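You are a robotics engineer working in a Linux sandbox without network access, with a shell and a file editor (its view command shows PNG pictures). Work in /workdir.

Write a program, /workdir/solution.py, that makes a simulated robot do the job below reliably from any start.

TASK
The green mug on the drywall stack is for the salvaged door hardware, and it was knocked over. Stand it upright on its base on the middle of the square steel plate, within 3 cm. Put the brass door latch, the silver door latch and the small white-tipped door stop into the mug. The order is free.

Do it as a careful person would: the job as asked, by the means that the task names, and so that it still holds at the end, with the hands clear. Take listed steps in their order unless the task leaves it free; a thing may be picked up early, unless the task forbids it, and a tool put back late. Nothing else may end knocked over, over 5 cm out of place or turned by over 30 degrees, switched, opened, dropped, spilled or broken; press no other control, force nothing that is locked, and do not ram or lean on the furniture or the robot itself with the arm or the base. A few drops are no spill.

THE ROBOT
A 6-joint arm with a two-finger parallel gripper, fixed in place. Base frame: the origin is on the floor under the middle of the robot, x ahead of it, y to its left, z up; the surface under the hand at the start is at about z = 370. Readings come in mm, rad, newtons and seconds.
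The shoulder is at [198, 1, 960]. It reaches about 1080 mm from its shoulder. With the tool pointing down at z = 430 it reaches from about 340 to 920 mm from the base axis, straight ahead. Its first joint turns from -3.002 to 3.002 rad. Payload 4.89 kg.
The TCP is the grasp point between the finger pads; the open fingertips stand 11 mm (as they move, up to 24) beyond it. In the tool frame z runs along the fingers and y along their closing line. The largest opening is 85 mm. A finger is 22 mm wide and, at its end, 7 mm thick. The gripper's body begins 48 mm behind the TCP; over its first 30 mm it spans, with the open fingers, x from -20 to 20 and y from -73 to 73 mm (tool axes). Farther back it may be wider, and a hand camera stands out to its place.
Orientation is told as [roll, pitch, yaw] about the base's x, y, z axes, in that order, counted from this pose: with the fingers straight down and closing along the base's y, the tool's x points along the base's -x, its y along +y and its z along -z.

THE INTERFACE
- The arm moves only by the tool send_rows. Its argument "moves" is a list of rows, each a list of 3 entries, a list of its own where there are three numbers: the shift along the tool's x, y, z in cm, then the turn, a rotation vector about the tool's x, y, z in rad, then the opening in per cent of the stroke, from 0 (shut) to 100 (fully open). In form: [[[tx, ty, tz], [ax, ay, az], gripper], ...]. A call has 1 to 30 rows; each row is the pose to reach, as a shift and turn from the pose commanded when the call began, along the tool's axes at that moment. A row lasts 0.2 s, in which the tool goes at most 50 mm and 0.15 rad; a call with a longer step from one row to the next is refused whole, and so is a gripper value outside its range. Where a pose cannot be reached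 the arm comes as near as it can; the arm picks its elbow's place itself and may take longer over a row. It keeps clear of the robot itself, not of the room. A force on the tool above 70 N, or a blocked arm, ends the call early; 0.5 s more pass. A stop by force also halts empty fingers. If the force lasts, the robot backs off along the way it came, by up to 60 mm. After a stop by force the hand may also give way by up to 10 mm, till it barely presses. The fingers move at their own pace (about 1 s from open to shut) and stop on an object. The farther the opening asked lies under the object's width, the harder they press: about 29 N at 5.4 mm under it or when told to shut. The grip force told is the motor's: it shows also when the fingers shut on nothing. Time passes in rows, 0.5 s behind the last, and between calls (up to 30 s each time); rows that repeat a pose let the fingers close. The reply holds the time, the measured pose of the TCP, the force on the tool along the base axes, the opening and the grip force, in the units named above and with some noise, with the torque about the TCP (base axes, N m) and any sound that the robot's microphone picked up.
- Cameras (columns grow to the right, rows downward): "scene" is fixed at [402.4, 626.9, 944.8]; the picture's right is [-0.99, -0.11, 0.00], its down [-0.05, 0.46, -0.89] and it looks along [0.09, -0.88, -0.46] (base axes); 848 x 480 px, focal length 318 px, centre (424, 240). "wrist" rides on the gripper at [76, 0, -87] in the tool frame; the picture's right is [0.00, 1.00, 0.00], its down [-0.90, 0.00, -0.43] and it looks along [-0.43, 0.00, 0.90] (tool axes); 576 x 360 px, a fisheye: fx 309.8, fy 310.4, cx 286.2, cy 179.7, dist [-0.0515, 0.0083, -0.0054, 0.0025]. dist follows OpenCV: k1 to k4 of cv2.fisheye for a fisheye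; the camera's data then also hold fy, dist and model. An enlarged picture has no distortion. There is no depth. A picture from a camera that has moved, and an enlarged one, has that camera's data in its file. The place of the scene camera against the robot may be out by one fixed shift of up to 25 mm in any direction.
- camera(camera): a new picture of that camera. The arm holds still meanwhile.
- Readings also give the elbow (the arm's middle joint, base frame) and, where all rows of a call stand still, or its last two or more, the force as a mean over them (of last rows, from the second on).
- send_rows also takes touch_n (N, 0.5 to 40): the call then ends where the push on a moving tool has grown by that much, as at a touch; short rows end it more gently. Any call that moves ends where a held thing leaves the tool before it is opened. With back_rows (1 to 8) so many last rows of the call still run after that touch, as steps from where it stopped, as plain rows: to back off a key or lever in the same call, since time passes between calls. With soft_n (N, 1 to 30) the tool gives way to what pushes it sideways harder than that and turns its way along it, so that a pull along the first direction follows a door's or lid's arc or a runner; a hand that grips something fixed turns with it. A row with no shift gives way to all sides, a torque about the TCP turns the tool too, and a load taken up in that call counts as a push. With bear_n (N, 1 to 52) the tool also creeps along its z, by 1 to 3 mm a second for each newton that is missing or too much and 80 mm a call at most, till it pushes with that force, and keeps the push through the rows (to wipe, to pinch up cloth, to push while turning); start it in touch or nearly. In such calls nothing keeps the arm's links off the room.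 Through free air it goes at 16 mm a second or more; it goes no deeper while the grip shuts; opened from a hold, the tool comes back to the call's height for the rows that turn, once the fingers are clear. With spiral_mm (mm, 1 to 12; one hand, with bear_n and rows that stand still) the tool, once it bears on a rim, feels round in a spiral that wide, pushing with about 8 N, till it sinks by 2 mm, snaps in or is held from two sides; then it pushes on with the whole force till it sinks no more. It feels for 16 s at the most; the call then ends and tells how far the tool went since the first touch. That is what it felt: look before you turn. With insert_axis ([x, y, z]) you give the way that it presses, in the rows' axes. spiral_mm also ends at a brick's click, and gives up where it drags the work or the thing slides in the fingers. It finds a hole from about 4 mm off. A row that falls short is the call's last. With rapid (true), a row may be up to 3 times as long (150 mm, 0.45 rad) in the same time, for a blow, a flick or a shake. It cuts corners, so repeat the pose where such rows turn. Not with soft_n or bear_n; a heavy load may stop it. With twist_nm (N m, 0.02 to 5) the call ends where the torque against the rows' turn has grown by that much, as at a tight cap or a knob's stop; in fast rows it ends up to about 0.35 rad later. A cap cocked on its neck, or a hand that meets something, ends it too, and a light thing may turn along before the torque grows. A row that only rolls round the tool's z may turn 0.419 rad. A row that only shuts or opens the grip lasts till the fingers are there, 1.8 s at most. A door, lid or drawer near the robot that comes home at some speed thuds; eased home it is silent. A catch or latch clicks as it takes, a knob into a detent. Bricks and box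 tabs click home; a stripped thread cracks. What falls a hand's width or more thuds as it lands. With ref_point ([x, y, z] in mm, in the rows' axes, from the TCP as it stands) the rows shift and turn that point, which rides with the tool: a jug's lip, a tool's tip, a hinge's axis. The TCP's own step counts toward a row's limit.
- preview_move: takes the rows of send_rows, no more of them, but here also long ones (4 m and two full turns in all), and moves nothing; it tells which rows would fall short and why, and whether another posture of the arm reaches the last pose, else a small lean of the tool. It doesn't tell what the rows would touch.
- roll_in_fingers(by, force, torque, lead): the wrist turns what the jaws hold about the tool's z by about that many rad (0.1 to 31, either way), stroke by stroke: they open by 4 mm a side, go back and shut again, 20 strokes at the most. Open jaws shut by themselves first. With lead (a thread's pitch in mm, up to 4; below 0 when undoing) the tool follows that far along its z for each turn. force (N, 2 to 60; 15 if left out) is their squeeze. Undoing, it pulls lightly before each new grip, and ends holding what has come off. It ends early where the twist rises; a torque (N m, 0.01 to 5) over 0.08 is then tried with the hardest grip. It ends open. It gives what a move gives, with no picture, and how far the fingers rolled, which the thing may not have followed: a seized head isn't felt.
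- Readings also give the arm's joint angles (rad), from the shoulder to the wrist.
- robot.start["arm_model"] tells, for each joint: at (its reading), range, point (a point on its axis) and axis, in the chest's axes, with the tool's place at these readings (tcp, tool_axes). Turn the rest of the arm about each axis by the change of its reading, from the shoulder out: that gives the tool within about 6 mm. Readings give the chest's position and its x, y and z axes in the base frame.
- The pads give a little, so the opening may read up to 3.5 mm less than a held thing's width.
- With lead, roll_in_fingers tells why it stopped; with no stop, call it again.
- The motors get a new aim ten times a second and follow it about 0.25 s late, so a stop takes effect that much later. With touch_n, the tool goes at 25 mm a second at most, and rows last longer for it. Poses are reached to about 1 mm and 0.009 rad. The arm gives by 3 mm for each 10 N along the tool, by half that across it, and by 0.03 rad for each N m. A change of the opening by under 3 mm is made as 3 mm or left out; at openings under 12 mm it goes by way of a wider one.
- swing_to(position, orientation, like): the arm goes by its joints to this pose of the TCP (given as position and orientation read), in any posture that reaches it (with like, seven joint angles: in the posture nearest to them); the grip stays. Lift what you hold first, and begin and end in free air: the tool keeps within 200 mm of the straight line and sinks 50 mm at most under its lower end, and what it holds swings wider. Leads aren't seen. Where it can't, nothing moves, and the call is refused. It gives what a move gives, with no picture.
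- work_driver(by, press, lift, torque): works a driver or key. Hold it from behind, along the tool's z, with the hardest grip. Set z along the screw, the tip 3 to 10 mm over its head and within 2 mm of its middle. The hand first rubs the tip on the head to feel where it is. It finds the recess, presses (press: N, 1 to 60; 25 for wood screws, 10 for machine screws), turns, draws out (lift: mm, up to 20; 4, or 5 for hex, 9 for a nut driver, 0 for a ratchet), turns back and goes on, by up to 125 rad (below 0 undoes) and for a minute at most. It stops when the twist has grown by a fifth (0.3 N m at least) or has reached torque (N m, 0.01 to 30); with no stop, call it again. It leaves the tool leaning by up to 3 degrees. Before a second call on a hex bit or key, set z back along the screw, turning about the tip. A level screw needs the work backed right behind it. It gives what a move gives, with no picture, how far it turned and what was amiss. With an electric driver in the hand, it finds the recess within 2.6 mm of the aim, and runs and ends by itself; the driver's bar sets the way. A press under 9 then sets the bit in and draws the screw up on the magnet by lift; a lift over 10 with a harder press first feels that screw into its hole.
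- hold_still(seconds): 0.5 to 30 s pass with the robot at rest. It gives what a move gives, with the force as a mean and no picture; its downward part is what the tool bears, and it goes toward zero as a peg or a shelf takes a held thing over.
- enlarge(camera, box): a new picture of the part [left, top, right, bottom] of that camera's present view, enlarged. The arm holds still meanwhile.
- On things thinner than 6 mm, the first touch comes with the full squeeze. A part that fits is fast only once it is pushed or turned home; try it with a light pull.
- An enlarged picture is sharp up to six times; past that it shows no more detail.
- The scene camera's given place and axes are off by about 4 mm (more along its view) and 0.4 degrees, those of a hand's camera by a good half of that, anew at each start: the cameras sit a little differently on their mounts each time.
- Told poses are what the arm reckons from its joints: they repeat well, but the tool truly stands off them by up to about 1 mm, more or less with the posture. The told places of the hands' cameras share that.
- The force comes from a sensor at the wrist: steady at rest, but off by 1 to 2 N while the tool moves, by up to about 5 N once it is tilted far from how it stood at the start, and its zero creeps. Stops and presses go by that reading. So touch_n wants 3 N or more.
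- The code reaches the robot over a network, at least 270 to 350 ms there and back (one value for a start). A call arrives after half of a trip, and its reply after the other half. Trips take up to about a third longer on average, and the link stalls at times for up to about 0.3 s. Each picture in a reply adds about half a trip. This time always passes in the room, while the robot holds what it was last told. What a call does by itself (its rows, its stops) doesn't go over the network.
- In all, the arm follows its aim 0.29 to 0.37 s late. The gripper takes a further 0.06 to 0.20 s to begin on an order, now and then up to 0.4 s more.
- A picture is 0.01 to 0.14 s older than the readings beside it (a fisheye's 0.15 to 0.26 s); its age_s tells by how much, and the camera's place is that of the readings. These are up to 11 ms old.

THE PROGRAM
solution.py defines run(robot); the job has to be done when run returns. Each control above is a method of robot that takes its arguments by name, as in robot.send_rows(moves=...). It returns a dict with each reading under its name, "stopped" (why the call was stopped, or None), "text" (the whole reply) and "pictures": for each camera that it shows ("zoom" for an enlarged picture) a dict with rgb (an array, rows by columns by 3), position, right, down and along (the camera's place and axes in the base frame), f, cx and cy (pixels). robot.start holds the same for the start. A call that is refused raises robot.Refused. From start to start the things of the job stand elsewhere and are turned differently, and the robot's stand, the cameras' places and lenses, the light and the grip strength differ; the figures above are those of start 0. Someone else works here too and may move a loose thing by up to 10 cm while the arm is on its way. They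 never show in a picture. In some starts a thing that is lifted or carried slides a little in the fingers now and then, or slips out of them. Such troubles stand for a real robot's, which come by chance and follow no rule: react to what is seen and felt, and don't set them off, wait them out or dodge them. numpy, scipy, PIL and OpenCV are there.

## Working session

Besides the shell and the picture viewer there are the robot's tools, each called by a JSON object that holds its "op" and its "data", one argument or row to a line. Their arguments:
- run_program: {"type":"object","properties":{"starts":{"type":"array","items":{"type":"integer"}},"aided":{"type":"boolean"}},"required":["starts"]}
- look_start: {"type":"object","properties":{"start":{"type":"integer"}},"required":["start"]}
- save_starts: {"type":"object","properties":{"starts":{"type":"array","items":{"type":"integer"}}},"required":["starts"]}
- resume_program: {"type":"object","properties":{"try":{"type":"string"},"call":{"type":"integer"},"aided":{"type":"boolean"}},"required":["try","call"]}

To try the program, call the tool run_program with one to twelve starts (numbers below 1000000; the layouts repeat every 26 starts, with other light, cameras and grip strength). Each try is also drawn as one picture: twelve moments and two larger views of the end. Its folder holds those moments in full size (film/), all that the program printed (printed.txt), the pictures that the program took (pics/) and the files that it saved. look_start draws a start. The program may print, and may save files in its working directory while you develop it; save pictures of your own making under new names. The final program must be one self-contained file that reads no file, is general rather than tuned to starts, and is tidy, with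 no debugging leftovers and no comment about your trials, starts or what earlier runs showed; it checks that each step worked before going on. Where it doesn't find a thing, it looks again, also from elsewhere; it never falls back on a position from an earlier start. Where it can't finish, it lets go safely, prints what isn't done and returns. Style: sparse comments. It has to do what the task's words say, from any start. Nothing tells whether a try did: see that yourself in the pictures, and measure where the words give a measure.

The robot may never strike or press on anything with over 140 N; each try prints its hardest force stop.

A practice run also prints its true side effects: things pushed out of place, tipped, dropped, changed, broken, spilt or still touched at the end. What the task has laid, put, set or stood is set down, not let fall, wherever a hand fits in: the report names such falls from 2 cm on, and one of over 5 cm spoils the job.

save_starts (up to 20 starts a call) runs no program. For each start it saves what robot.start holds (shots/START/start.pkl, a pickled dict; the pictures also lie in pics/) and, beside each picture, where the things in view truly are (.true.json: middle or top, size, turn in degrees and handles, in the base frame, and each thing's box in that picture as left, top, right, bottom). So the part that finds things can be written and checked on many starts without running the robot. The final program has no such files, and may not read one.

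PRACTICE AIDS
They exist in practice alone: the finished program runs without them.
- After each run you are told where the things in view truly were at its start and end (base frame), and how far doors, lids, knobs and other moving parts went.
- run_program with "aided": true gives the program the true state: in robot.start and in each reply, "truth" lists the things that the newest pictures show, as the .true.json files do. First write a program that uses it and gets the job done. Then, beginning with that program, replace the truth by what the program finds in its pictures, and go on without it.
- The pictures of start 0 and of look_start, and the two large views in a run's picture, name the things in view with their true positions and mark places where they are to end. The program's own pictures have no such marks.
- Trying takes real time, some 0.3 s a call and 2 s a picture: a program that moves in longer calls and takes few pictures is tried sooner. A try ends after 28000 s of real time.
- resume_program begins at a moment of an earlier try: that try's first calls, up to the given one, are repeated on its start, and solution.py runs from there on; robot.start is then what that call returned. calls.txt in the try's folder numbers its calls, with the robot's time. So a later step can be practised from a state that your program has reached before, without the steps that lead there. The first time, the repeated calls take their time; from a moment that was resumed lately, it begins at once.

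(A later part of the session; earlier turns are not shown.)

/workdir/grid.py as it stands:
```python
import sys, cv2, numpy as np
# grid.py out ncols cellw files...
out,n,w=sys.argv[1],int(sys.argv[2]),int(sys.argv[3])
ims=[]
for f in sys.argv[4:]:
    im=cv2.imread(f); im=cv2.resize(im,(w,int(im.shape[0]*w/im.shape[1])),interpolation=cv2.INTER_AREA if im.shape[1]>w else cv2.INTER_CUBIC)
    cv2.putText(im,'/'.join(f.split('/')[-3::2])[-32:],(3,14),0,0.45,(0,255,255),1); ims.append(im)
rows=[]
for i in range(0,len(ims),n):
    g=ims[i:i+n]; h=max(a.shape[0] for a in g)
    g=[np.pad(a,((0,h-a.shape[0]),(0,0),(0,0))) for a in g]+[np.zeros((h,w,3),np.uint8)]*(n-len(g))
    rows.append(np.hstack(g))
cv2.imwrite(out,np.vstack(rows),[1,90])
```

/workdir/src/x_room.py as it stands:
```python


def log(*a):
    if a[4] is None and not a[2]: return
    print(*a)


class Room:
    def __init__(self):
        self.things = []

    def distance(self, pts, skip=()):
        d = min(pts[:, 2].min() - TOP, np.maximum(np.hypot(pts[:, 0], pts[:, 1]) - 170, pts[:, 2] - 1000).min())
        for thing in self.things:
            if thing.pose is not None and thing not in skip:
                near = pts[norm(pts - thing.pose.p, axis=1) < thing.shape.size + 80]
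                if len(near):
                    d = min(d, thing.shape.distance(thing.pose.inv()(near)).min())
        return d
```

{"op": "run_program", "data": {
  "starts": [52,53,54,55,56,57,58,59,60],
  "aided": true
}}

```text
start 52: the program crashed; ended at 4 s after 2 calls; force stops 0; side effects: none; picture: runs/009_start52/film.png
truly, at the start (base frame, mm): mug middle [550.0, -355.0, 401.0], turned 43.0 degrees; square steel cover middle [732.0, -98.0, 371.0], turned -67.0 degrees; door stop middle [444.0, -560.0, 397.0], turned -167.0 degrees; door latch middle [633.0, -183.0, 382.0], turned -160.0 degrees; door latch middle [234.0, -571.0, 382.0], turned 104.0 degrees
truly, at the end (base frame, mm): mug middle [550.0, -355.0, 401.0], turned 43.0 degrees; square steel cover middle [732.0, -98.0, 371.0], turned -67.0 degrees; door stop middle [444.0, -560.0, 397.0], turned -167.0 degrees; door latch middle [633.0, -183.0, 382.0], turned -160.0 degrees; door latch middle [234.0, -571.0, 382.0], turned 104.0 degrees
Traceback (most recent call last):
  File "solution.py", line 537, in run
    note(h.read(robot.camera(camera="wrist")))
         ~~~~~~^^^^^^^^^^^^^^^^^^^^^^^^^^^^^^
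  File "solution.py", line 323, in read
    self.at = Pose(reply["position"], Rot.from_euler("xyz", reply["orientation"]).as_matrix() @ DOWN)
                   ~~~~~^^^^^^^^^^^^
KeyError: 'position'

start 53: the program crashed; ended at 4 s after 2 calls; force stops 0; side effects: none; picture: runs/009_start53/film.png
truly, at the start (base frame, mm): mug middle [748.0, -249.0, 401.0], turned 88.0 degrees; square steel cover middle [1003.0, -108.0, 371.0], turned 86.0 degrees; door stop middle [627.0, -682.0, 397.0], turned 44.0 degrees; door latch middle [421.0, 16.0, 382.0], turned 107.0 degrees; door latch middle [647.0, -349.0, 382.0], turned -134.0 degrees
truly, at the end (base frame, mm): mug middle [748.0, -249.0, 401.0], turned 88.0 degrees; square steel cover middle [1003.0, -108.0, 371.0], turned 86.0 degrees; door latch middle [421.0, 16.0, 382.0], turned 107.0 degrees; door latch middle [647.0, -349.0, 382.0], turned -134.0 degrees
Traceback (most recent call last):
  File "solution.py", line 537, in run
    note(h.read(robot.camera(camera="wrist")))
         ~~~~~~^^^^^^^^^^^^^^^^^^^^^^^^^^^^^^
  File "solution.py", line 323, in read
    self.at = Pose(reply["position"], Rot.from_euler("xyz", reply["orientation"]).as_matrix() @ DOWN)
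                   ~~~~~^^^^^^^^^^^^
KeyError: 'position'

start 54: the program crashed; ended at 4 s after 2 calls; force stops 0; side effects: none; picture: runs/009_start54/film.png
truly, at the start (base frame, mm): mug middle [668.0, -461.0, 401.0], turned 43.0 degrees; square steel cover middle [875.0, -451.0, 371.0], turned 45.0 degrees; door stop middle [580.0, -742.0, 397.0], turned 25.0 degrees; door latch middle [534.0, -222.0, 382.0], turned -44.0 degrees; door latch middle [444.0, -376.0, 382.0], turned 150.0 degrees
truly, at the end (base frame, mm): mug middle [668.0, -461.0, 401.0], turned 43.0 degrees; square steel cover middle [875.0, -451.0, 371.0], turned 45.0 degrees; door stop middle [580.0, -742.0, 397.0], turned 25.0 degrees; door latch middle [534.0, -222.0, 382.0], turned -44.0 degrees; door latch middle [444.0, -376.0, 382.0], turned 150.0 degrees
Traceback (most recent call last):
  File "solution.py", line 537, in run
    note(h.read(robot.camera(camera="wrist")))
         ~~~~~~^^^^^^^^^^^^^^^^^^^^^^^^^^^^^^
  File "solution.py", line 323, in read
    self.at = Pose(reply["position"], Rot.from_euler("xyz", reply["orientation"]).as_matrix() @ DOWN)
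                   ~~~~~^^^^^^^^^^^^
KeyError: 'position'

start 55: the program crashed; ended at 4 s after 2 calls; force stops 0; side effects: none; picture: runs/009_start55/film.png
truly, at the start (base frame, mm): mug middle [703.0, -508.0, 401.0], turned 43.0 degrees; square steel cover middle [861.0, -149.0, 371.0], turned -173.0 degrees; door stop middle [565.0, -728.0, 397.0], turned -74.0 degrees; door latch middle [595.0, -258.0, 382.0], turned 166.0 degrees; door latch middle [353.0, -670.0, 382.0], turned 133.0 degrees
truly, at the end (base frame, mm): mug middle [703.0, -508.0, 401.0], turned 43.0 degrees; square steel cover middle [861.0, -149.0, 371.0], turned -173.0 degrees; door stop middle [565.0, -728.0, 397.0], turned -74.0 degrees; door latch middle [595.0, -258.0, 382.0], turned 166.0 degrees; door latch middle [353.0, -670.0, 382.0], turned 133.0 degrees
Traceback (most recent call last):
  File "solution.py", line 537, in run
    note(h.read(robot.camera(camera="wrist")))
         ~~~~~~^^^^^^^^^^^^^^^^^^^^^^^^^^^^^^
  File "solution.py", line 323, in read
    self.at = Pose(reply["position"], Rot.from_euler("xyz", reply["orientation"]).as_matrix() @ DOWN)
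                   ~~~~~^^^^^^^^^^^^
KeyError: 'position'

start 56: the program crashed; ended at 4 s after 2 calls; force stops 0; side effects: none; picture: runs/009_start56/film.png
truly, at the start (base frame, mm): mug middle [748.0, -407.0, 401.0], turned 88.0 degrees; square steel cover middle [987.0, -152.0, 371.0], turned 38.0 degrees; door stop middle [541.0, -724.0, 397.0], turned -100.0 degrees; door latch middle [640.0, -154.0, 382.0], turned 160.0 degrees; door latch middle [471.0, -474.0, 382.0], turned -125.0 degrees
truly, at the end (base frame, mm): mug middle [748.0, -407.0, 401.0], turned 88.0 degrees; square steel cover middle [987.0, -152.0, 371.0], turned 38.0 degrees; door stop middle [541.0, -724.0, 397.0], turned -100.0 degrees; door latch middle [640.0, -154.0, 382.0], turned 160.0 degrees; door latch middle [471.0, -474.0, 382.0], turned -125.0 degrees
Traceback (most recent call last):
  File "solution.py", line 537, in run
    note(h.read(robot.camera(camera="wrist")))
         ~~~~~~^^^^^^^^^^^^^^^^^^^^^^^^^^^^^^
  File "solution.py", line 323, in read
    self.at = Pose(reply["position"], Rot.from_euler("xyz", reply["orientation"]).as_matrix() @ DOWN)
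                   ~~~~~^^^^^^^^^^^^
KeyError: 'position'

start 57: the program crashed; ended at 4 s after 2 calls; force stops 0; side effects: none; picture: runs/009_start57/film.png
truly, at the start (base frame, mm): mug middle [655.0, -389.0, 401.0], turned 43.0 degrees; square steel cover middle [688.0, -257.0, 371.0], turned -178.0 degrees; door stop middle [383.0, -447.0, 397.0], turned -25.0 degrees; door latch middle [827.0, 63.0, 382.0], turned 51.0 degrees; door latch middle [463.0, -400.0, 382.0], turned 104.0 degrees
truly, at the end (base frame, mm): mug middle [655.0, -389.0, 401.0], turned 43.0 degrees; square steel cover middle [688.0, -257.0, 371.0], turned -178.0 degrees; door stop middle [383.0, -447.0, 397.0], turned -25.0 degrees; door latch middle [827.0, 63.0, 382.0], turned 51.0 degrees; door latch middle [463.0, -400.0, 382.0], turned 104.0 degrees
Traceback (most recent call last):
  File "solution.py", line 537, in run
    note(h.read(robot.camera(camera="wrist")))
         ~~~~~~^^^^^^^^^^^^^^^^^^^^^^^^^^^^^^
  File "solution.py", line 323, in read
    self.at = Pose(reply["position"], Rot.from_euler("xyz", reply["orientation"]).as_matrix() @ DOWN)
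                   ~~~~~^^^^^^^^^^^^
KeyError: 'position'

start 58: the program crashed; ended at 4 s after 2 calls; force stops 0; side effects: none; picture: runs/009_start58/film.png
truly, at the start (base frame, mm): mug middle [629.0, -363.0, 401.0], turned 43.0 degrees; square steel cover middle [827.0, -337.0, 371.0], turned 175.0 degrees; door stop middle [392.0, -387.0, 397.0], turned -180.0 degrees; door latch middle [762.0, -65.0, 382.0], turned -34.0 degrees; door latch middle [511.0, -468.0, 382.0], turned -160.0 degrees
truly, at the end (base frame, mm): mug middle [629.0, -363.0, 401.0], turned 43.0 degrees; square steel cover middle [827.0, -337.0, 371.0], turned 175.0 degrees; door stop middle [392.0, -387.0, 397.0], turned -180.0 degrees; door latch middle [762.0, -65.0, 382.0], turned -34.0 degrees; door latch middle [511.0, -468.0, 382.0], turned -160.0 degrees
Traceback (most recent call last):
  File "solution.py", line 537, in run
    note(h.read(robot.camera(camera="wrist")))
         ~~~~~~^^^^^^^^^^^^^^^^^^^^^^^^^^^^^^
  File "solution.py", line 323, in read
    self.at = Pose(reply["position"], Rot.from_euler("xyz", reply["orientation"]).as_matrix() @ DOWN)
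                   ~~~~~^^^^^^^^^^^^
KeyError: 'position'

start 59: the program crashed; ended at 4 s after 2 calls; force stops 0; side effects: none; picture: runs/009_start59/film.png
truly, at the start (base frame, mm): mug middle [678.0, 590.0, 401.0], turned 133.0 degrees; square steel cover middle [529.0, 829.0, 371.0], turned 113.0 degrees; door stop middle [841.0, 477.0, 397.0], turned -12.0 degrees; door latch middle [395.0, 356.0, 382.0], turned 113.0 degrees; door latch middle [544.0, 368.0, 382.0], turned -129.0 degrees
truly, at the end (base frame, mm): mug middle [678.0, 590.0, 401.0], turned 133.0 degrees; square steel cover middle [529.0, 829.0, 371.0], turned 113.0 degrees; door stop middle [841.0, 477.0, 397.0], turned -12.0 degrees; door latch middle [395.0, 356.0, 382.0], turned 113.0 degrees; door latch middle [544.0, 368.0, 382.0], turned -129.0 degrees
Traceback (most recent call last):
  File "solution.py", line 537, in run
    note(h.read(robot.camera(camera="wrist")))
         ~~~~~~^^^^^^^^^^^^^^^^^^^^^^^^^^^^^^
  File "solution.py", line 323, in read
    self.at = Pose(reply["position"], Rot.from_euler("xyz", reply["orientation"]).as_matrix() @ DOWN)
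                   ~~~~~^^^^^^^^^^^^
KeyError: 'position'

start 60: the program crashed; ended at 5 s after 2 calls; force stops 0; side effects: none; picture: runs/009_start60/film.png
truly, at the start (base frame, mm): mug middle [748.0, -182.0, 401.0], turned 88.0 degrees; square steel cover middle [1013.0, 1.0, 371.0], turned 87.0 degrees; door stop middle [684.0, -478.0, 397.0], turned -60.0 degrees; door latch middle [463.0, 251.0, 382.0], turned -67.0 degrees; door latch middle [441.0, -405.0, 382.0], turned -109.0 degrees
truly, at the end (base frame, mm): mug middle [748.0, -182.0, 401.0], turned 88.0 degrees; square steel cover middle [1013.0, 1.0, 371.0], turned 87.0 degrees; door stop middle [684.0, -478.0, 397.0], turned -60.0 degrees; door latch middle [463.0, 251.0, 382.0], turned -67.0 degrees; door latch middle [441.0, -405.0, 382.0], turned -109.0 degrees
Traceback (most recent call last):
  File "solution.py", line 537, in run
    note(h.read(robot.camera(camera="wrist")))
         ~~~~~~^^^^^^^^^^^^^^^^^^^^^^^^^^^^^^
  File "solution.py", line 323, in read
    self.at = Pose(reply["position"], Rot.from_euler("xyz", reply["orientation"]).as_matrix() @ DOWN)
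                   ~~~~~^^^^^^^^^^^^
KeyError: 'position'
```

```bash
cd /workdir; rm -rf runs/009_*; sed -i 's/note(h.read(robot.camera(camera="wrist")))/note(robot.camera(camera="wrist"))/' src/e4.py
cat src/kin.py src/shapes.py src/hand.py src/view.py src/x_room.py src/e4.py > solution.py
```

```text
(no output)
```

{"op": "run_program", "data": {
  "starts": [52],
  "aided": true
}}

```text
start 52: the program ran to its end; ended at 43 s after 33 calls; force stops 0; side effects: none; picture: runs/010_start52/film.png
truly, at the start (base frame, mm): mug middle [550.0, -355.0, 401.0], turned 43.0 degrees; square steel cover middle [732.0, -98.0, 371.0], turned -67.0 degrees; door stop middle [444.0, -560.0, 397.0], turned -167.0 degrees; door latch middle [633.0, -183.0, 382.0], turned -160.0 degrees; door latch middle [234.0, -571.0, 382.0], turned 104.0 degrees
truly, at the end (base frame, mm): mug middle [550.0, -355.0, 401.0], turned 43.0 degrees; square steel cover middle [732.0, -98.0, 371.0], turned -67.0 degrees; door stop middle [444.0, -560.0, 397.0], turned -167.0 degrees; door latch middle [633.0, -183.0, 382.0], turned -160.0 degrees; door latch middle [234.0, -571.0, 382.0], turned 104.0 degrees
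```

```bash
cd /workdir; ls runs/010_start52 runs/010_start52/pics | tr '\n' ' '; python grid.py pics/g.jpg 4 480 $(ls runs/010_start52/pics/*wrist.png | tail -n +2) runs/010_start52/pics/*zoom.png
```

```text
runs/010_start52: calls.txt film film.png pics printed.txt solution.py truth.json  runs/010_start52/pics: 000_scene.json 000_scene.png 000_wrist.json 000_wrist.png 002_wrist.json 002_wrist.png 005_wrist.json 005_wrist.png 007_wrist.json 007_wrist.png 010_wrist.json 010_wrist.png 011_zoom.json 011_zoom.png 012_zoom.json 012_zoom.png 014_wrist.json 014_wrist.png 017_wrist.json 017_wrist.png 019_wrist.json 019_wrist.png 022_wrist.json 022_wrist.png 025_wrist.json 025_wrist.png 026_zoom.json 026_zoom.png 028_wrist.json 028_wrist.png 029_zoom.json 029_zoom.png 032_wrist.json 032_wrist.png 033_zoom.json 033_zoom.png 035_wrist.json 035_wrist.png 036_zoom.json 036_zoom.png 039_wrist.json 039_wrist.png 040_zoom.json 040_zoom.png 
```

View /workdir/pics/g.jpg

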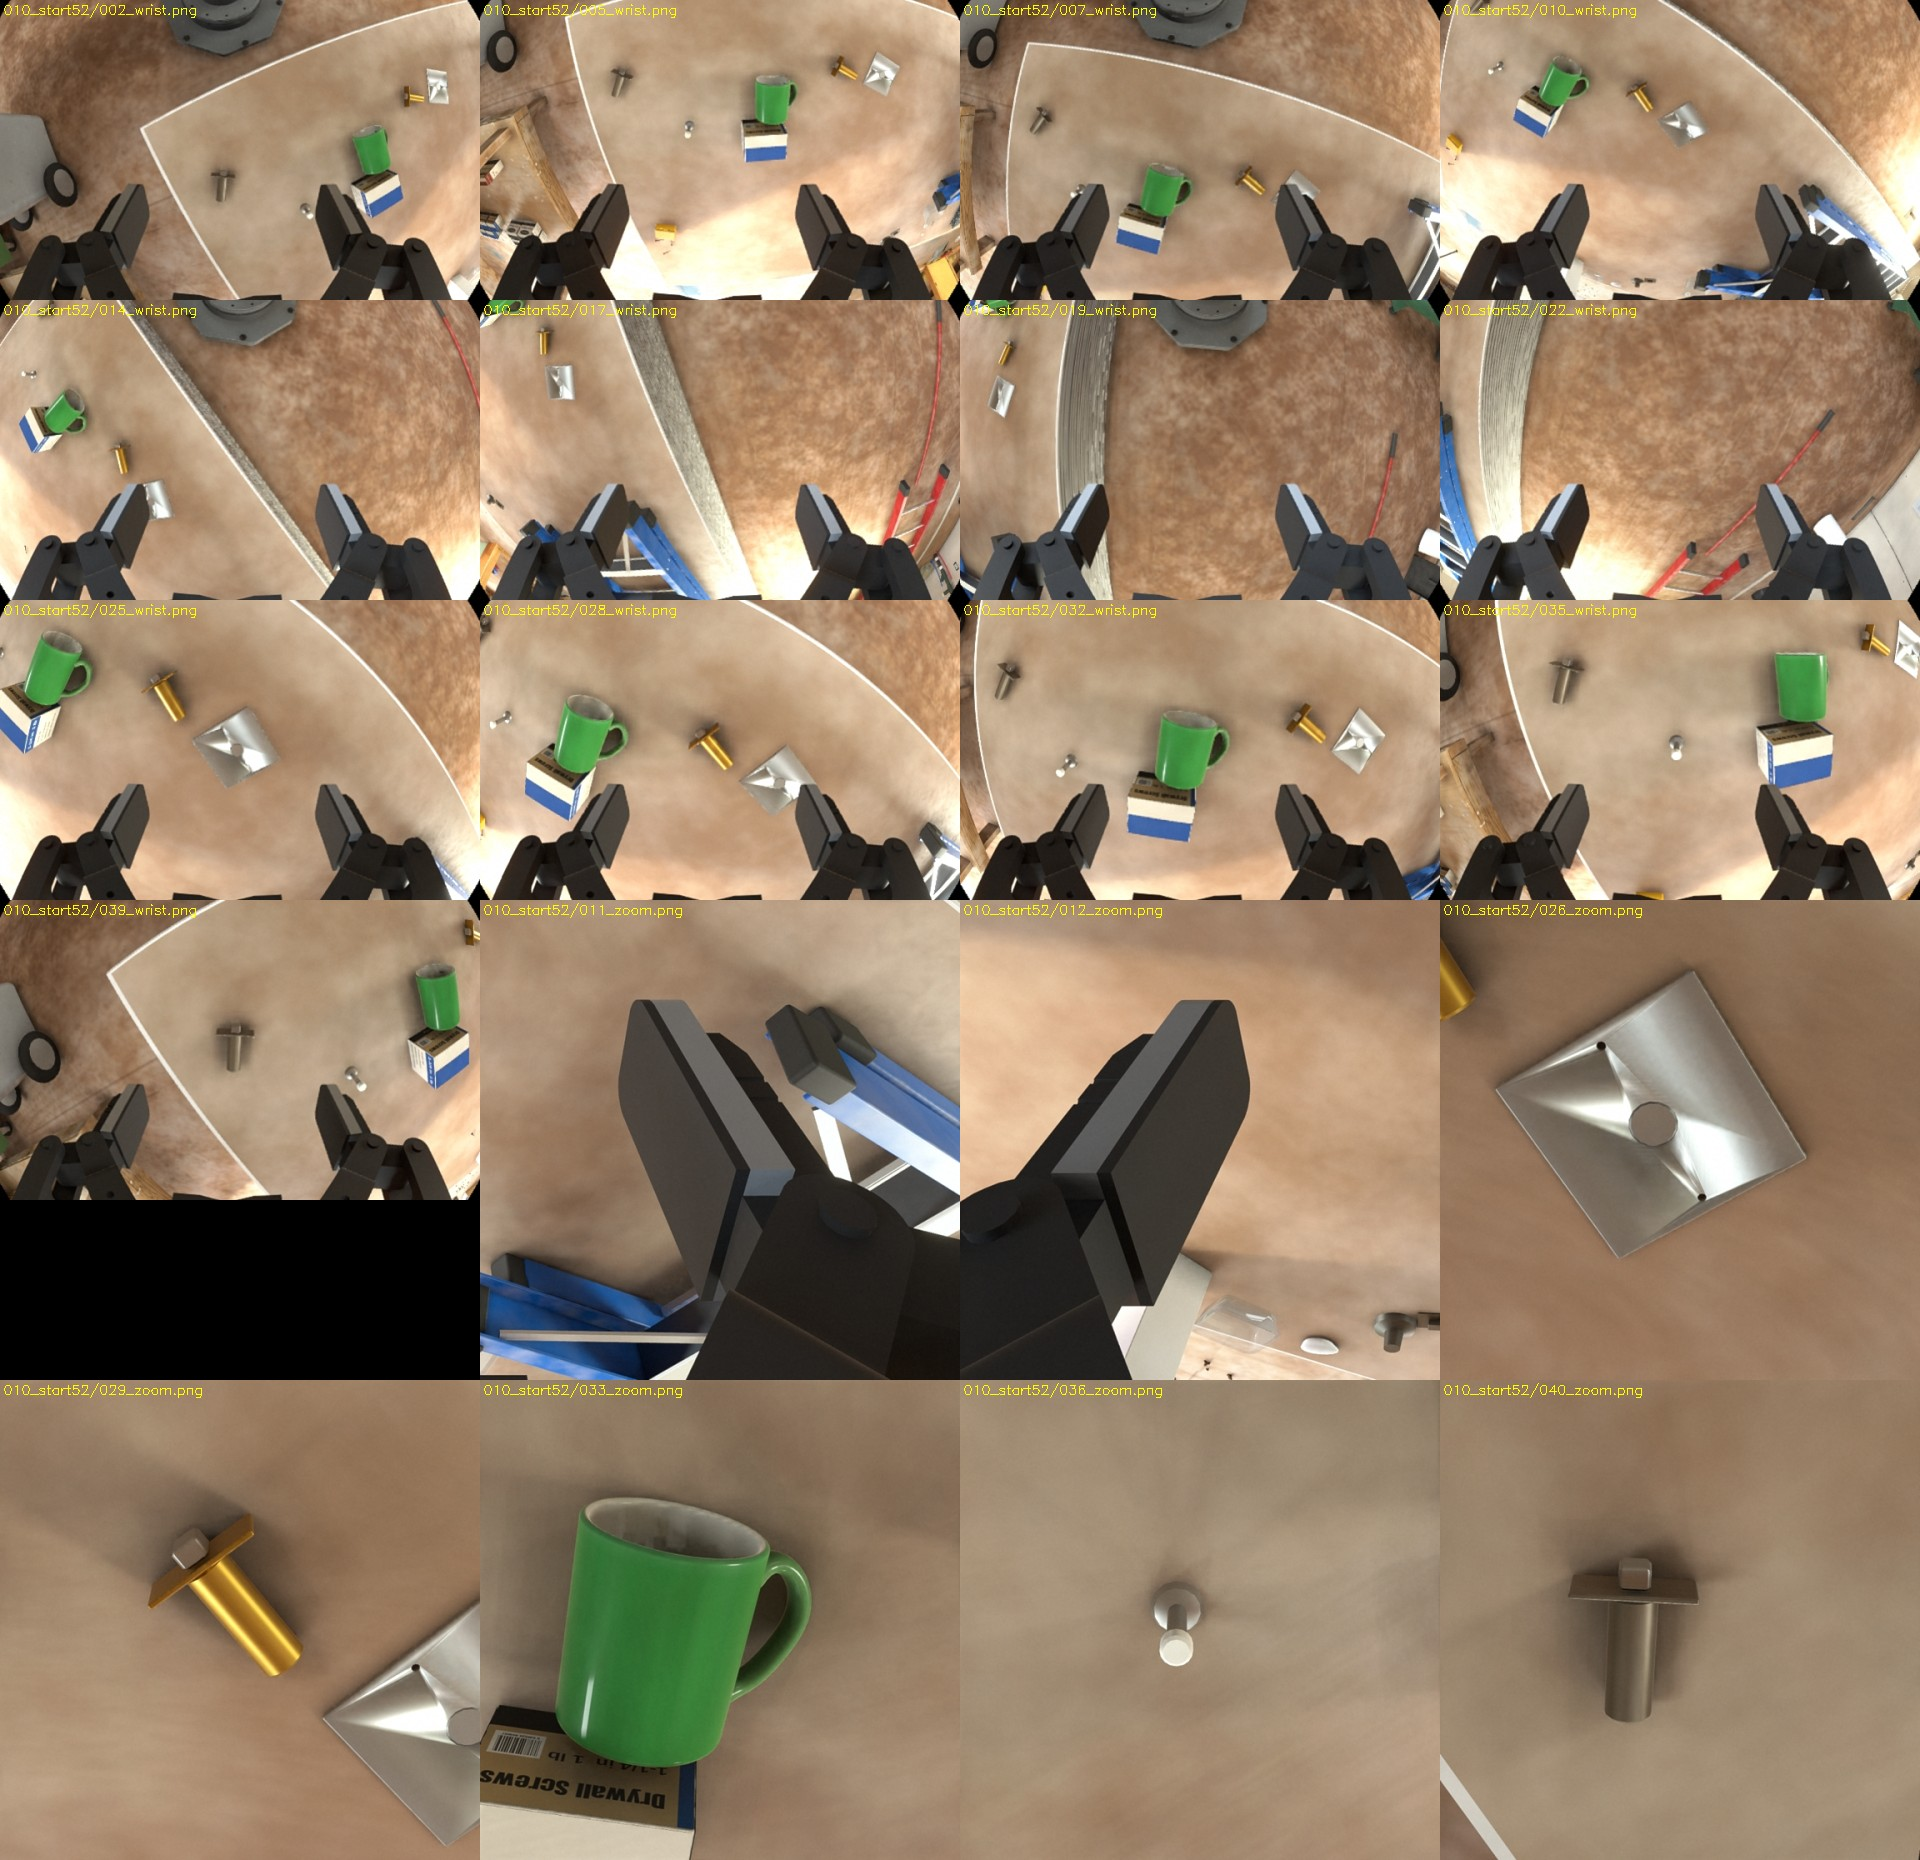

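{"op": "run_program", "data": {
  "starts": [53,54,55,56,57,59,60,61,64,66,67,68],
  "aided": true
}}

```text
start 53: the program ran to its end; ended at 43 s after 33 calls; force stops 0; side effects: none; picture: runs/011_start53/film.png
truly, at the start (base frame, mm): mug middle [748.0, -249.0, 401.0], turned 88.0 degrees; square steel cover middle [1003.0, -108.0, 371.0], turned 86.0 degrees; door stop middle [627.0, -682.0, 397.0], turned 44.0 degrees; door latch middle [421.0, 16.0, 382.0], turned 107.0 degrees; door latch middle [647.0, -349.0, 382.0], turned -134.0 degrees
truly, at the end (base frame, mm): mug middle [748.0, -249.0, 401.0], turned 88.0 degrees; square steel cover middle [1003.0, -108.0, 371.0], turned 86.0 degrees; door stop middle [627.0, -682.0, 397.0], turned 44.0 degrees; door latch middle [421.0, 16.0, 382.0], turned 107.0 degrees; door latch middle [647.0, -349.0, 382.0], turned -134.0 degrees
truly, parts that move: carton flap turns from 88 (shut) to 0 (open) degrees: 0 at the start, 0 to 0 on the way, 0 at the end

start 54: the program ran to its end; ended at 46 s after 33 calls; force stops 0; side effects: none; picture: runs/011_start54/film.png
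truly, at the start (base frame, mm): mug middle [668.0, -461.0, 401.0], turned 43.0 degrees; square steel cover middle [875.0, -451.0, 371.0], turned 45.0 degrees; door stop middle [580.0, -742.0, 397.0], turned 25.0 degrees; door latch middle [534.0, -222.0, 382.0], turned -44.0 degrees; door latch middle [444.0, -376.0, 382.0], turned 150.0 degrees
truly, at the end (base frame, mm): mug middle [668.0, -461.0, 401.0], turned 43.0 degrees; square steel cover middle [875.0, -451.0, 371.0], turned 45.0 degrees; door stop middle [580.0, -742.0, 397.0], turned 25.0 degrees; door latch middle [534.0, -222.0, 382.0], turned -44.0 degrees; door latch middle [444.0, -376.0, 382.0], turned 150.0 degrees; drywall screw box middle [713.0, -560.0, 412.0], turned 45.0 degrees; bit case lid middle [587.0, -983.0, 399.0], turned to -0.0 degrees (shut 0.0, open 120.0); bit case middle [587.0, -983.0, 382.0], turned 33.0 degrees
truly, parts that move: bit case lid turns from 0 (shut) to 120 (open) degrees: -0 at the start, -0 to -0 on the way, -0 at the end

start 55: the program ran to its end; ended at 45 s after 33 calls; force stops 0; side effects: none; picture: runs/011_start55/film.png
truly, at the start (base frame, mm): mug middle [703.0, -508.0, 401.0], turned 43.0 degrees; square steel cover middle [861.0, -149.0, 371.0], turned -173.0 degrees; door stop middle [565.0, -728.0, 397.0], turned -74.0 degrees; door latch middle [595.0, -258.0, 382.0], turned 166.0 degrees; door latch middle [353.0, -670.0, 382.0], turned 133.0 degrees
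truly, at the end (base frame, mm): mug middle [703.0, -508.0, 401.0], turned 43.0 degrees; square steel cover middle [861.0, -149.0, 371.0], turned -173.0 degrees; door stop middle [565.0, -728.0, 397.0], turned -74.0 degrees; door latch middle [595.0, -258.0, 382.0], turned 166.0 degrees; door latch middle [353.0, -670.0, 382.0], turned 133.0 degrees
truly, parts that move: bit case lid turns from 0 (shut) to 120 (open) degrees: -0 at the start, -0 to -0 on the way, -0 at the end

start 56: the program ran to its end; ended at 45 s after 33 calls; force stops 0; side effects: none; picture: runs/011_start56/film.png
truly, at the start (base frame, mm): mug middle [748.0, -407.0, 401.0], turned 88.0 degrees; square steel cover middle [987.0, -152.0, 371.0], turned 38.0 degrees; door stop middle [541.0, -724.0, 397.0], turned -100.0 degrees; door latch middle [640.0, -154.0, 382.0], turned 160.0 degrees; door latch middle [471.0, -474.0, 382.0], turned -125.0 degrees
truly, at the end (base frame, mm): mug middle [748.0, -407.0, 401.0], turned 88.0 degrees; square steel cover middle [987.0, -152.0, 371.0], turned 38.0 degrees; door stop middle [541.0, -724.0, 397.0], turned -100.0 degrees; door latch middle [640.0, -154.0, 382.0], turned 160.0 degrees; door latch middle [471.0, -474.0, 382.0], turned -125.0 degrees
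truly, parts that move: carton flap turns from 88 (shut) to 0 (open) degrees: 0 at the start, 0 to 0 on the way, 0 at the end

start 57: the program ran to its end; ended at 45 s after 33 calls; force stops 0; side effects: none; picture: runs/011_start57/film.png
truly, at the start (base frame, mm): mug middle [655.0, -389.0, 401.0], turned 43.0 degrees; square steel cover middle [688.0, -257.0, 371.0], turned -178.0 degrees; door stop middle [383.0, -447.0, 397.0], turned -25.0 degrees; door latch middle [827.0, 63.0, 382.0], turned 51.0 degrees; door latch middle [463.0, -400.0, 382.0], turned 104.0 degrees
truly, at the end (base frame, mm): mug middle [655.0, -389.0, 401.0], turned 43.0 degrees; square steel cover middle [688.0, -257.0, 371.0], turned -178.0 degrees; door stop middle [383.0, -447.0, 397.0], turned -25.0 degrees; door latch middle [827.0, 63.0, 382.0], turned 51.0 degrees; door latch middle [463.0, -400.0, 382.0], turned 104.0 degrees

start 59: the program ran to its end; ended at 49 s after 33 calls; force stops 0; side effects: none; picture: runs/011_start59/film.png
truly, at the start (base frame, mm): mug middle [678.0, 590.0, 401.0], turned 133.0 degrees; square steel cover middle [529.0, 829.0, 371.0], turned 113.0 degrees; door stop middle [841.0, 477.0, 397.0], turned -12.0 degrees; door latch middle [395.0, 356.0, 382.0], turned 113.0 degrees; door latch middle [544.0, 368.0, 382.0], turned -129.0 degrees
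truly, at the end (base frame, mm): mug middle [678.0, 590.0, 401.0], turned 133.0 degrees; square steel cover middle [529.0, 829.0, 371.0], turned 113.0 degrees; door stop middle [841.0, 477.0, 397.0], turned -12.0 degrees; door latch middle [395.0, 356.0, 382.0], turned 113.0 degrees; door latch middle [544.0, 368.0, 382.0], turned -129.0 degrees; drywall screw box middle [776.0, 635.0, 412.0], turned 135.0 degrees; carton flap middle [747.0, 1097.0, 583.0], turned to 0.0 degrees (shut 88.0, open 0.0)
truly, parts that move: bit case lid turns from 0 (shut) to 120 (open) degrees: -0 at the start, -0 to -0 on the way, -0 at the end; carton flap turns from 88 (shut) to 0 (open) degrees: 0 at the start, 0 to 0 on the way, 0 at the end

start 60: the program ran to its end; ended at 48 s after 33 calls; force stops 0; side effects: none; picture: runs/011_start60/film.png
truly, at the start (base frame, mm): mug middle [748.0, -182.0, 401.0], turned 88.0 degrees; square steel cover middle [1013.0, 1.0, 371.0], turned 87.0 degrees; door stop middle [684.0, -478.0, 397.0], turned -60.0 degrees; door latch middle [463.0, 251.0, 382.0], turned -67.0 degrees; door latch middle [441.0, -405.0, 382.0], turned -109.0 degrees
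truly, at the end (base frame, mm): mug middle [748.0, -182.0, 401.0], turned 88.0 degrees; square steel cover middle [1013.0, 1.0, 371.0], turned 87.0 degrees; door stop middle [684.0, -478.0, 397.0], turned -60.0 degrees; door latch middle [463.0, 251.0, 382.0], turned -67.0 degrees; door latch middle [441.0, -405.0, 382.0], turned -109.0 degrees

start 61: the program ran to its end; ended at 44 s after 33 calls; force stops 0; side effects: none; picture: runs/011_start61/film.png
truly, at the start (base frame, mm): mug middle [789.0, -594.0, 401.0], turned 43.0 degrees; square steel cover middle [870.0, -462.0, 371.0], turned 17.0 degrees; door stop middle [622.0, -607.0, 397.0], turned 160.0 degrees; door latch middle [818.0, -268.0, 382.0], turned -42.0 degrees; door latch middle [544.0, -619.0, 382.0], turned 131.0 degrees
truly, at the end (base frame, mm): mug middle [789.0, -594.0, 401.0], turned 43.0 degrees; square steel cover middle [870.0, -462.0, 371.0], turned 17.0 degrees; door stop middle [622.0, -607.0, 397.0], turned 160.0 degrees; door latch middle [818.0, -268.0, 382.0], turned -42.0 degrees; door latch middle [544.0, -619.0, 382.0], turned 131.0 degrees; drywall screw box middle [834.0, -693.0, 412.0], turned 45.0 degrees

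start 64: the program ran to its end; ended at 42 s after 33 calls; force stops 0; side effects: none; picture: runs/011_start64/film.png
truly, at the start (base frame, mm): mug middle [698.0, -150.0, 401.0], turned 88.0 degrees; square steel cover middle [967.0, 171.0, 371.0], turned 9.0 degrees; door stop middle [657.0, -300.0, 397.0], turned -80.0 degrees; door latch middle [347.0, 182.0, 382.0], turned -23.0 degrees; door latch middle [558.0, -300.0, 382.0], turned -147.0 degrees
truly, at the end (base frame, mm): mug middle [698.0, -150.0, 401.0], turned 88.0 degrees; square steel cover middle [967.0, 171.0, 371.0], turned 9.0 degrees; door stop middle [657.0, -300.0, 397.0], turned -80.0 degrees; door latch middle [347.0, 182.0, 382.0], turned -23.0 degrees; door latch middle [558.0, -300.0, 382.0], turned -147.0 degrees

start 66: the program ran to its end; ended at 45 s after 33 calls; force stops 0; side effects: none; picture: runs/011_start66/film.png
truly, at the start (base frame, mm): mug middle [715.0, -449.0, 401.0], turned 43.0 degrees; square steel cover middle [700.0, -344.0, 371.0], turned 42.0 degrees; door stop middle [636.0, -555.0, 397.0], turned 25.0 degrees; door latch middle [728.0, -192.0, 382.0], turned -107.0 degrees; door latch middle [477.0, -393.0, 382.0], turned 163.0 degrees
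truly, at the end (base frame, mm): mug middle [715.0, -449.0, 401.0], turned 43.0 degrees; square steel cover middle [700.0, -344.0, 371.0], turned 42.0 degrees; door stop middle [636.0, -555.0, 397.0], turned 25.0 degrees; door latch middle [728.0, -192.0, 382.0], turned -107.0 degrees; door latch middle [477.0, -393.0, 382.0], turned 163.0 degrees; drywall screw box middle [759.0, -547.0, 412.0], turned 45.0 degrees

start 67: the program ran to its end; ended at 51 s after 34 calls; force stops 0; side effects: none; picture: runs/011_start67/film.png
truly, at the start (base frame, mm): mug middle [386.0, 723.0, 401.0], turned 133.0 degrees; square steel cover middle [304.0, 861.0, 371.0], turned 172.0 degrees; door stop middle [710.0, 653.0, 397.0], turned 143.0 degrees; door latch middle [149.0, 768.0, 382.0], turned -101.0 degrees; door latch middle [324.0, 266.0, 382.0], turned 5.0 degrees
truly, at the end (base frame, mm): mug middle [386.0, 723.0, 401.0], turned 133.0 degrees; square steel cover middle [304.0, 861.0, 371.0], turned 172.0 degrees; door stop middle [710.0, 653.0, 397.0], turned 143.0 degrees; door latch middle [149.0, 768.0, 382.0], turned -101.0 degrees; door latch middle [324.0, 266.0, 382.0], turned 5.0 degrees; drywall screw box middle [485.0, 768.0, 412.0], turned 135.0 degrees
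truly, parts that move: bit case lid turns from 0 (shut) to 120 (open) degrees: -0 at the start, -0 to -0 on the way, -0 at the end

start 68: the program ran to its end; ended at 45 s after 33 calls; force stops 0; side effects: none; picture: runs/011_start68/film.png
truly, at the start (base frame, mm): mug middle [882.0, -62.0, 401.0], turned 88.0 degrees; square steel cover middle [907.0, 351.0, 371.0], turned -94.0 degrees; door stop middle [646.0, -368.0, 397.0], turned 179.0 degrees; door latch middle [505.0, 147.0, 382.0], turned 180.0 degrees; door latch middle [884.0, -426.0, 382.0], turned 155.0 degrees
truly, at the end (base frame, mm): mug middle [882.0, -62.0, 401.0], turned 88.0 degrees; square steel cover middle [907.0, 351.0, 371.0], turned -94.0 degrees; door stop middle [646.0, -368.0, 397.0], turned 179.0 degrees; door latch middle [505.0, 147.0, 382.0], turned 180.0 degrees; door latch middle [884.0, -426.0, 382.0], turned 155.0 degrees
truly, parts that move: bit case lid turns from 0 (shut) to 120 (open) degrees: -0 at the start, -0 to -0 on the way, -0 at the end
```

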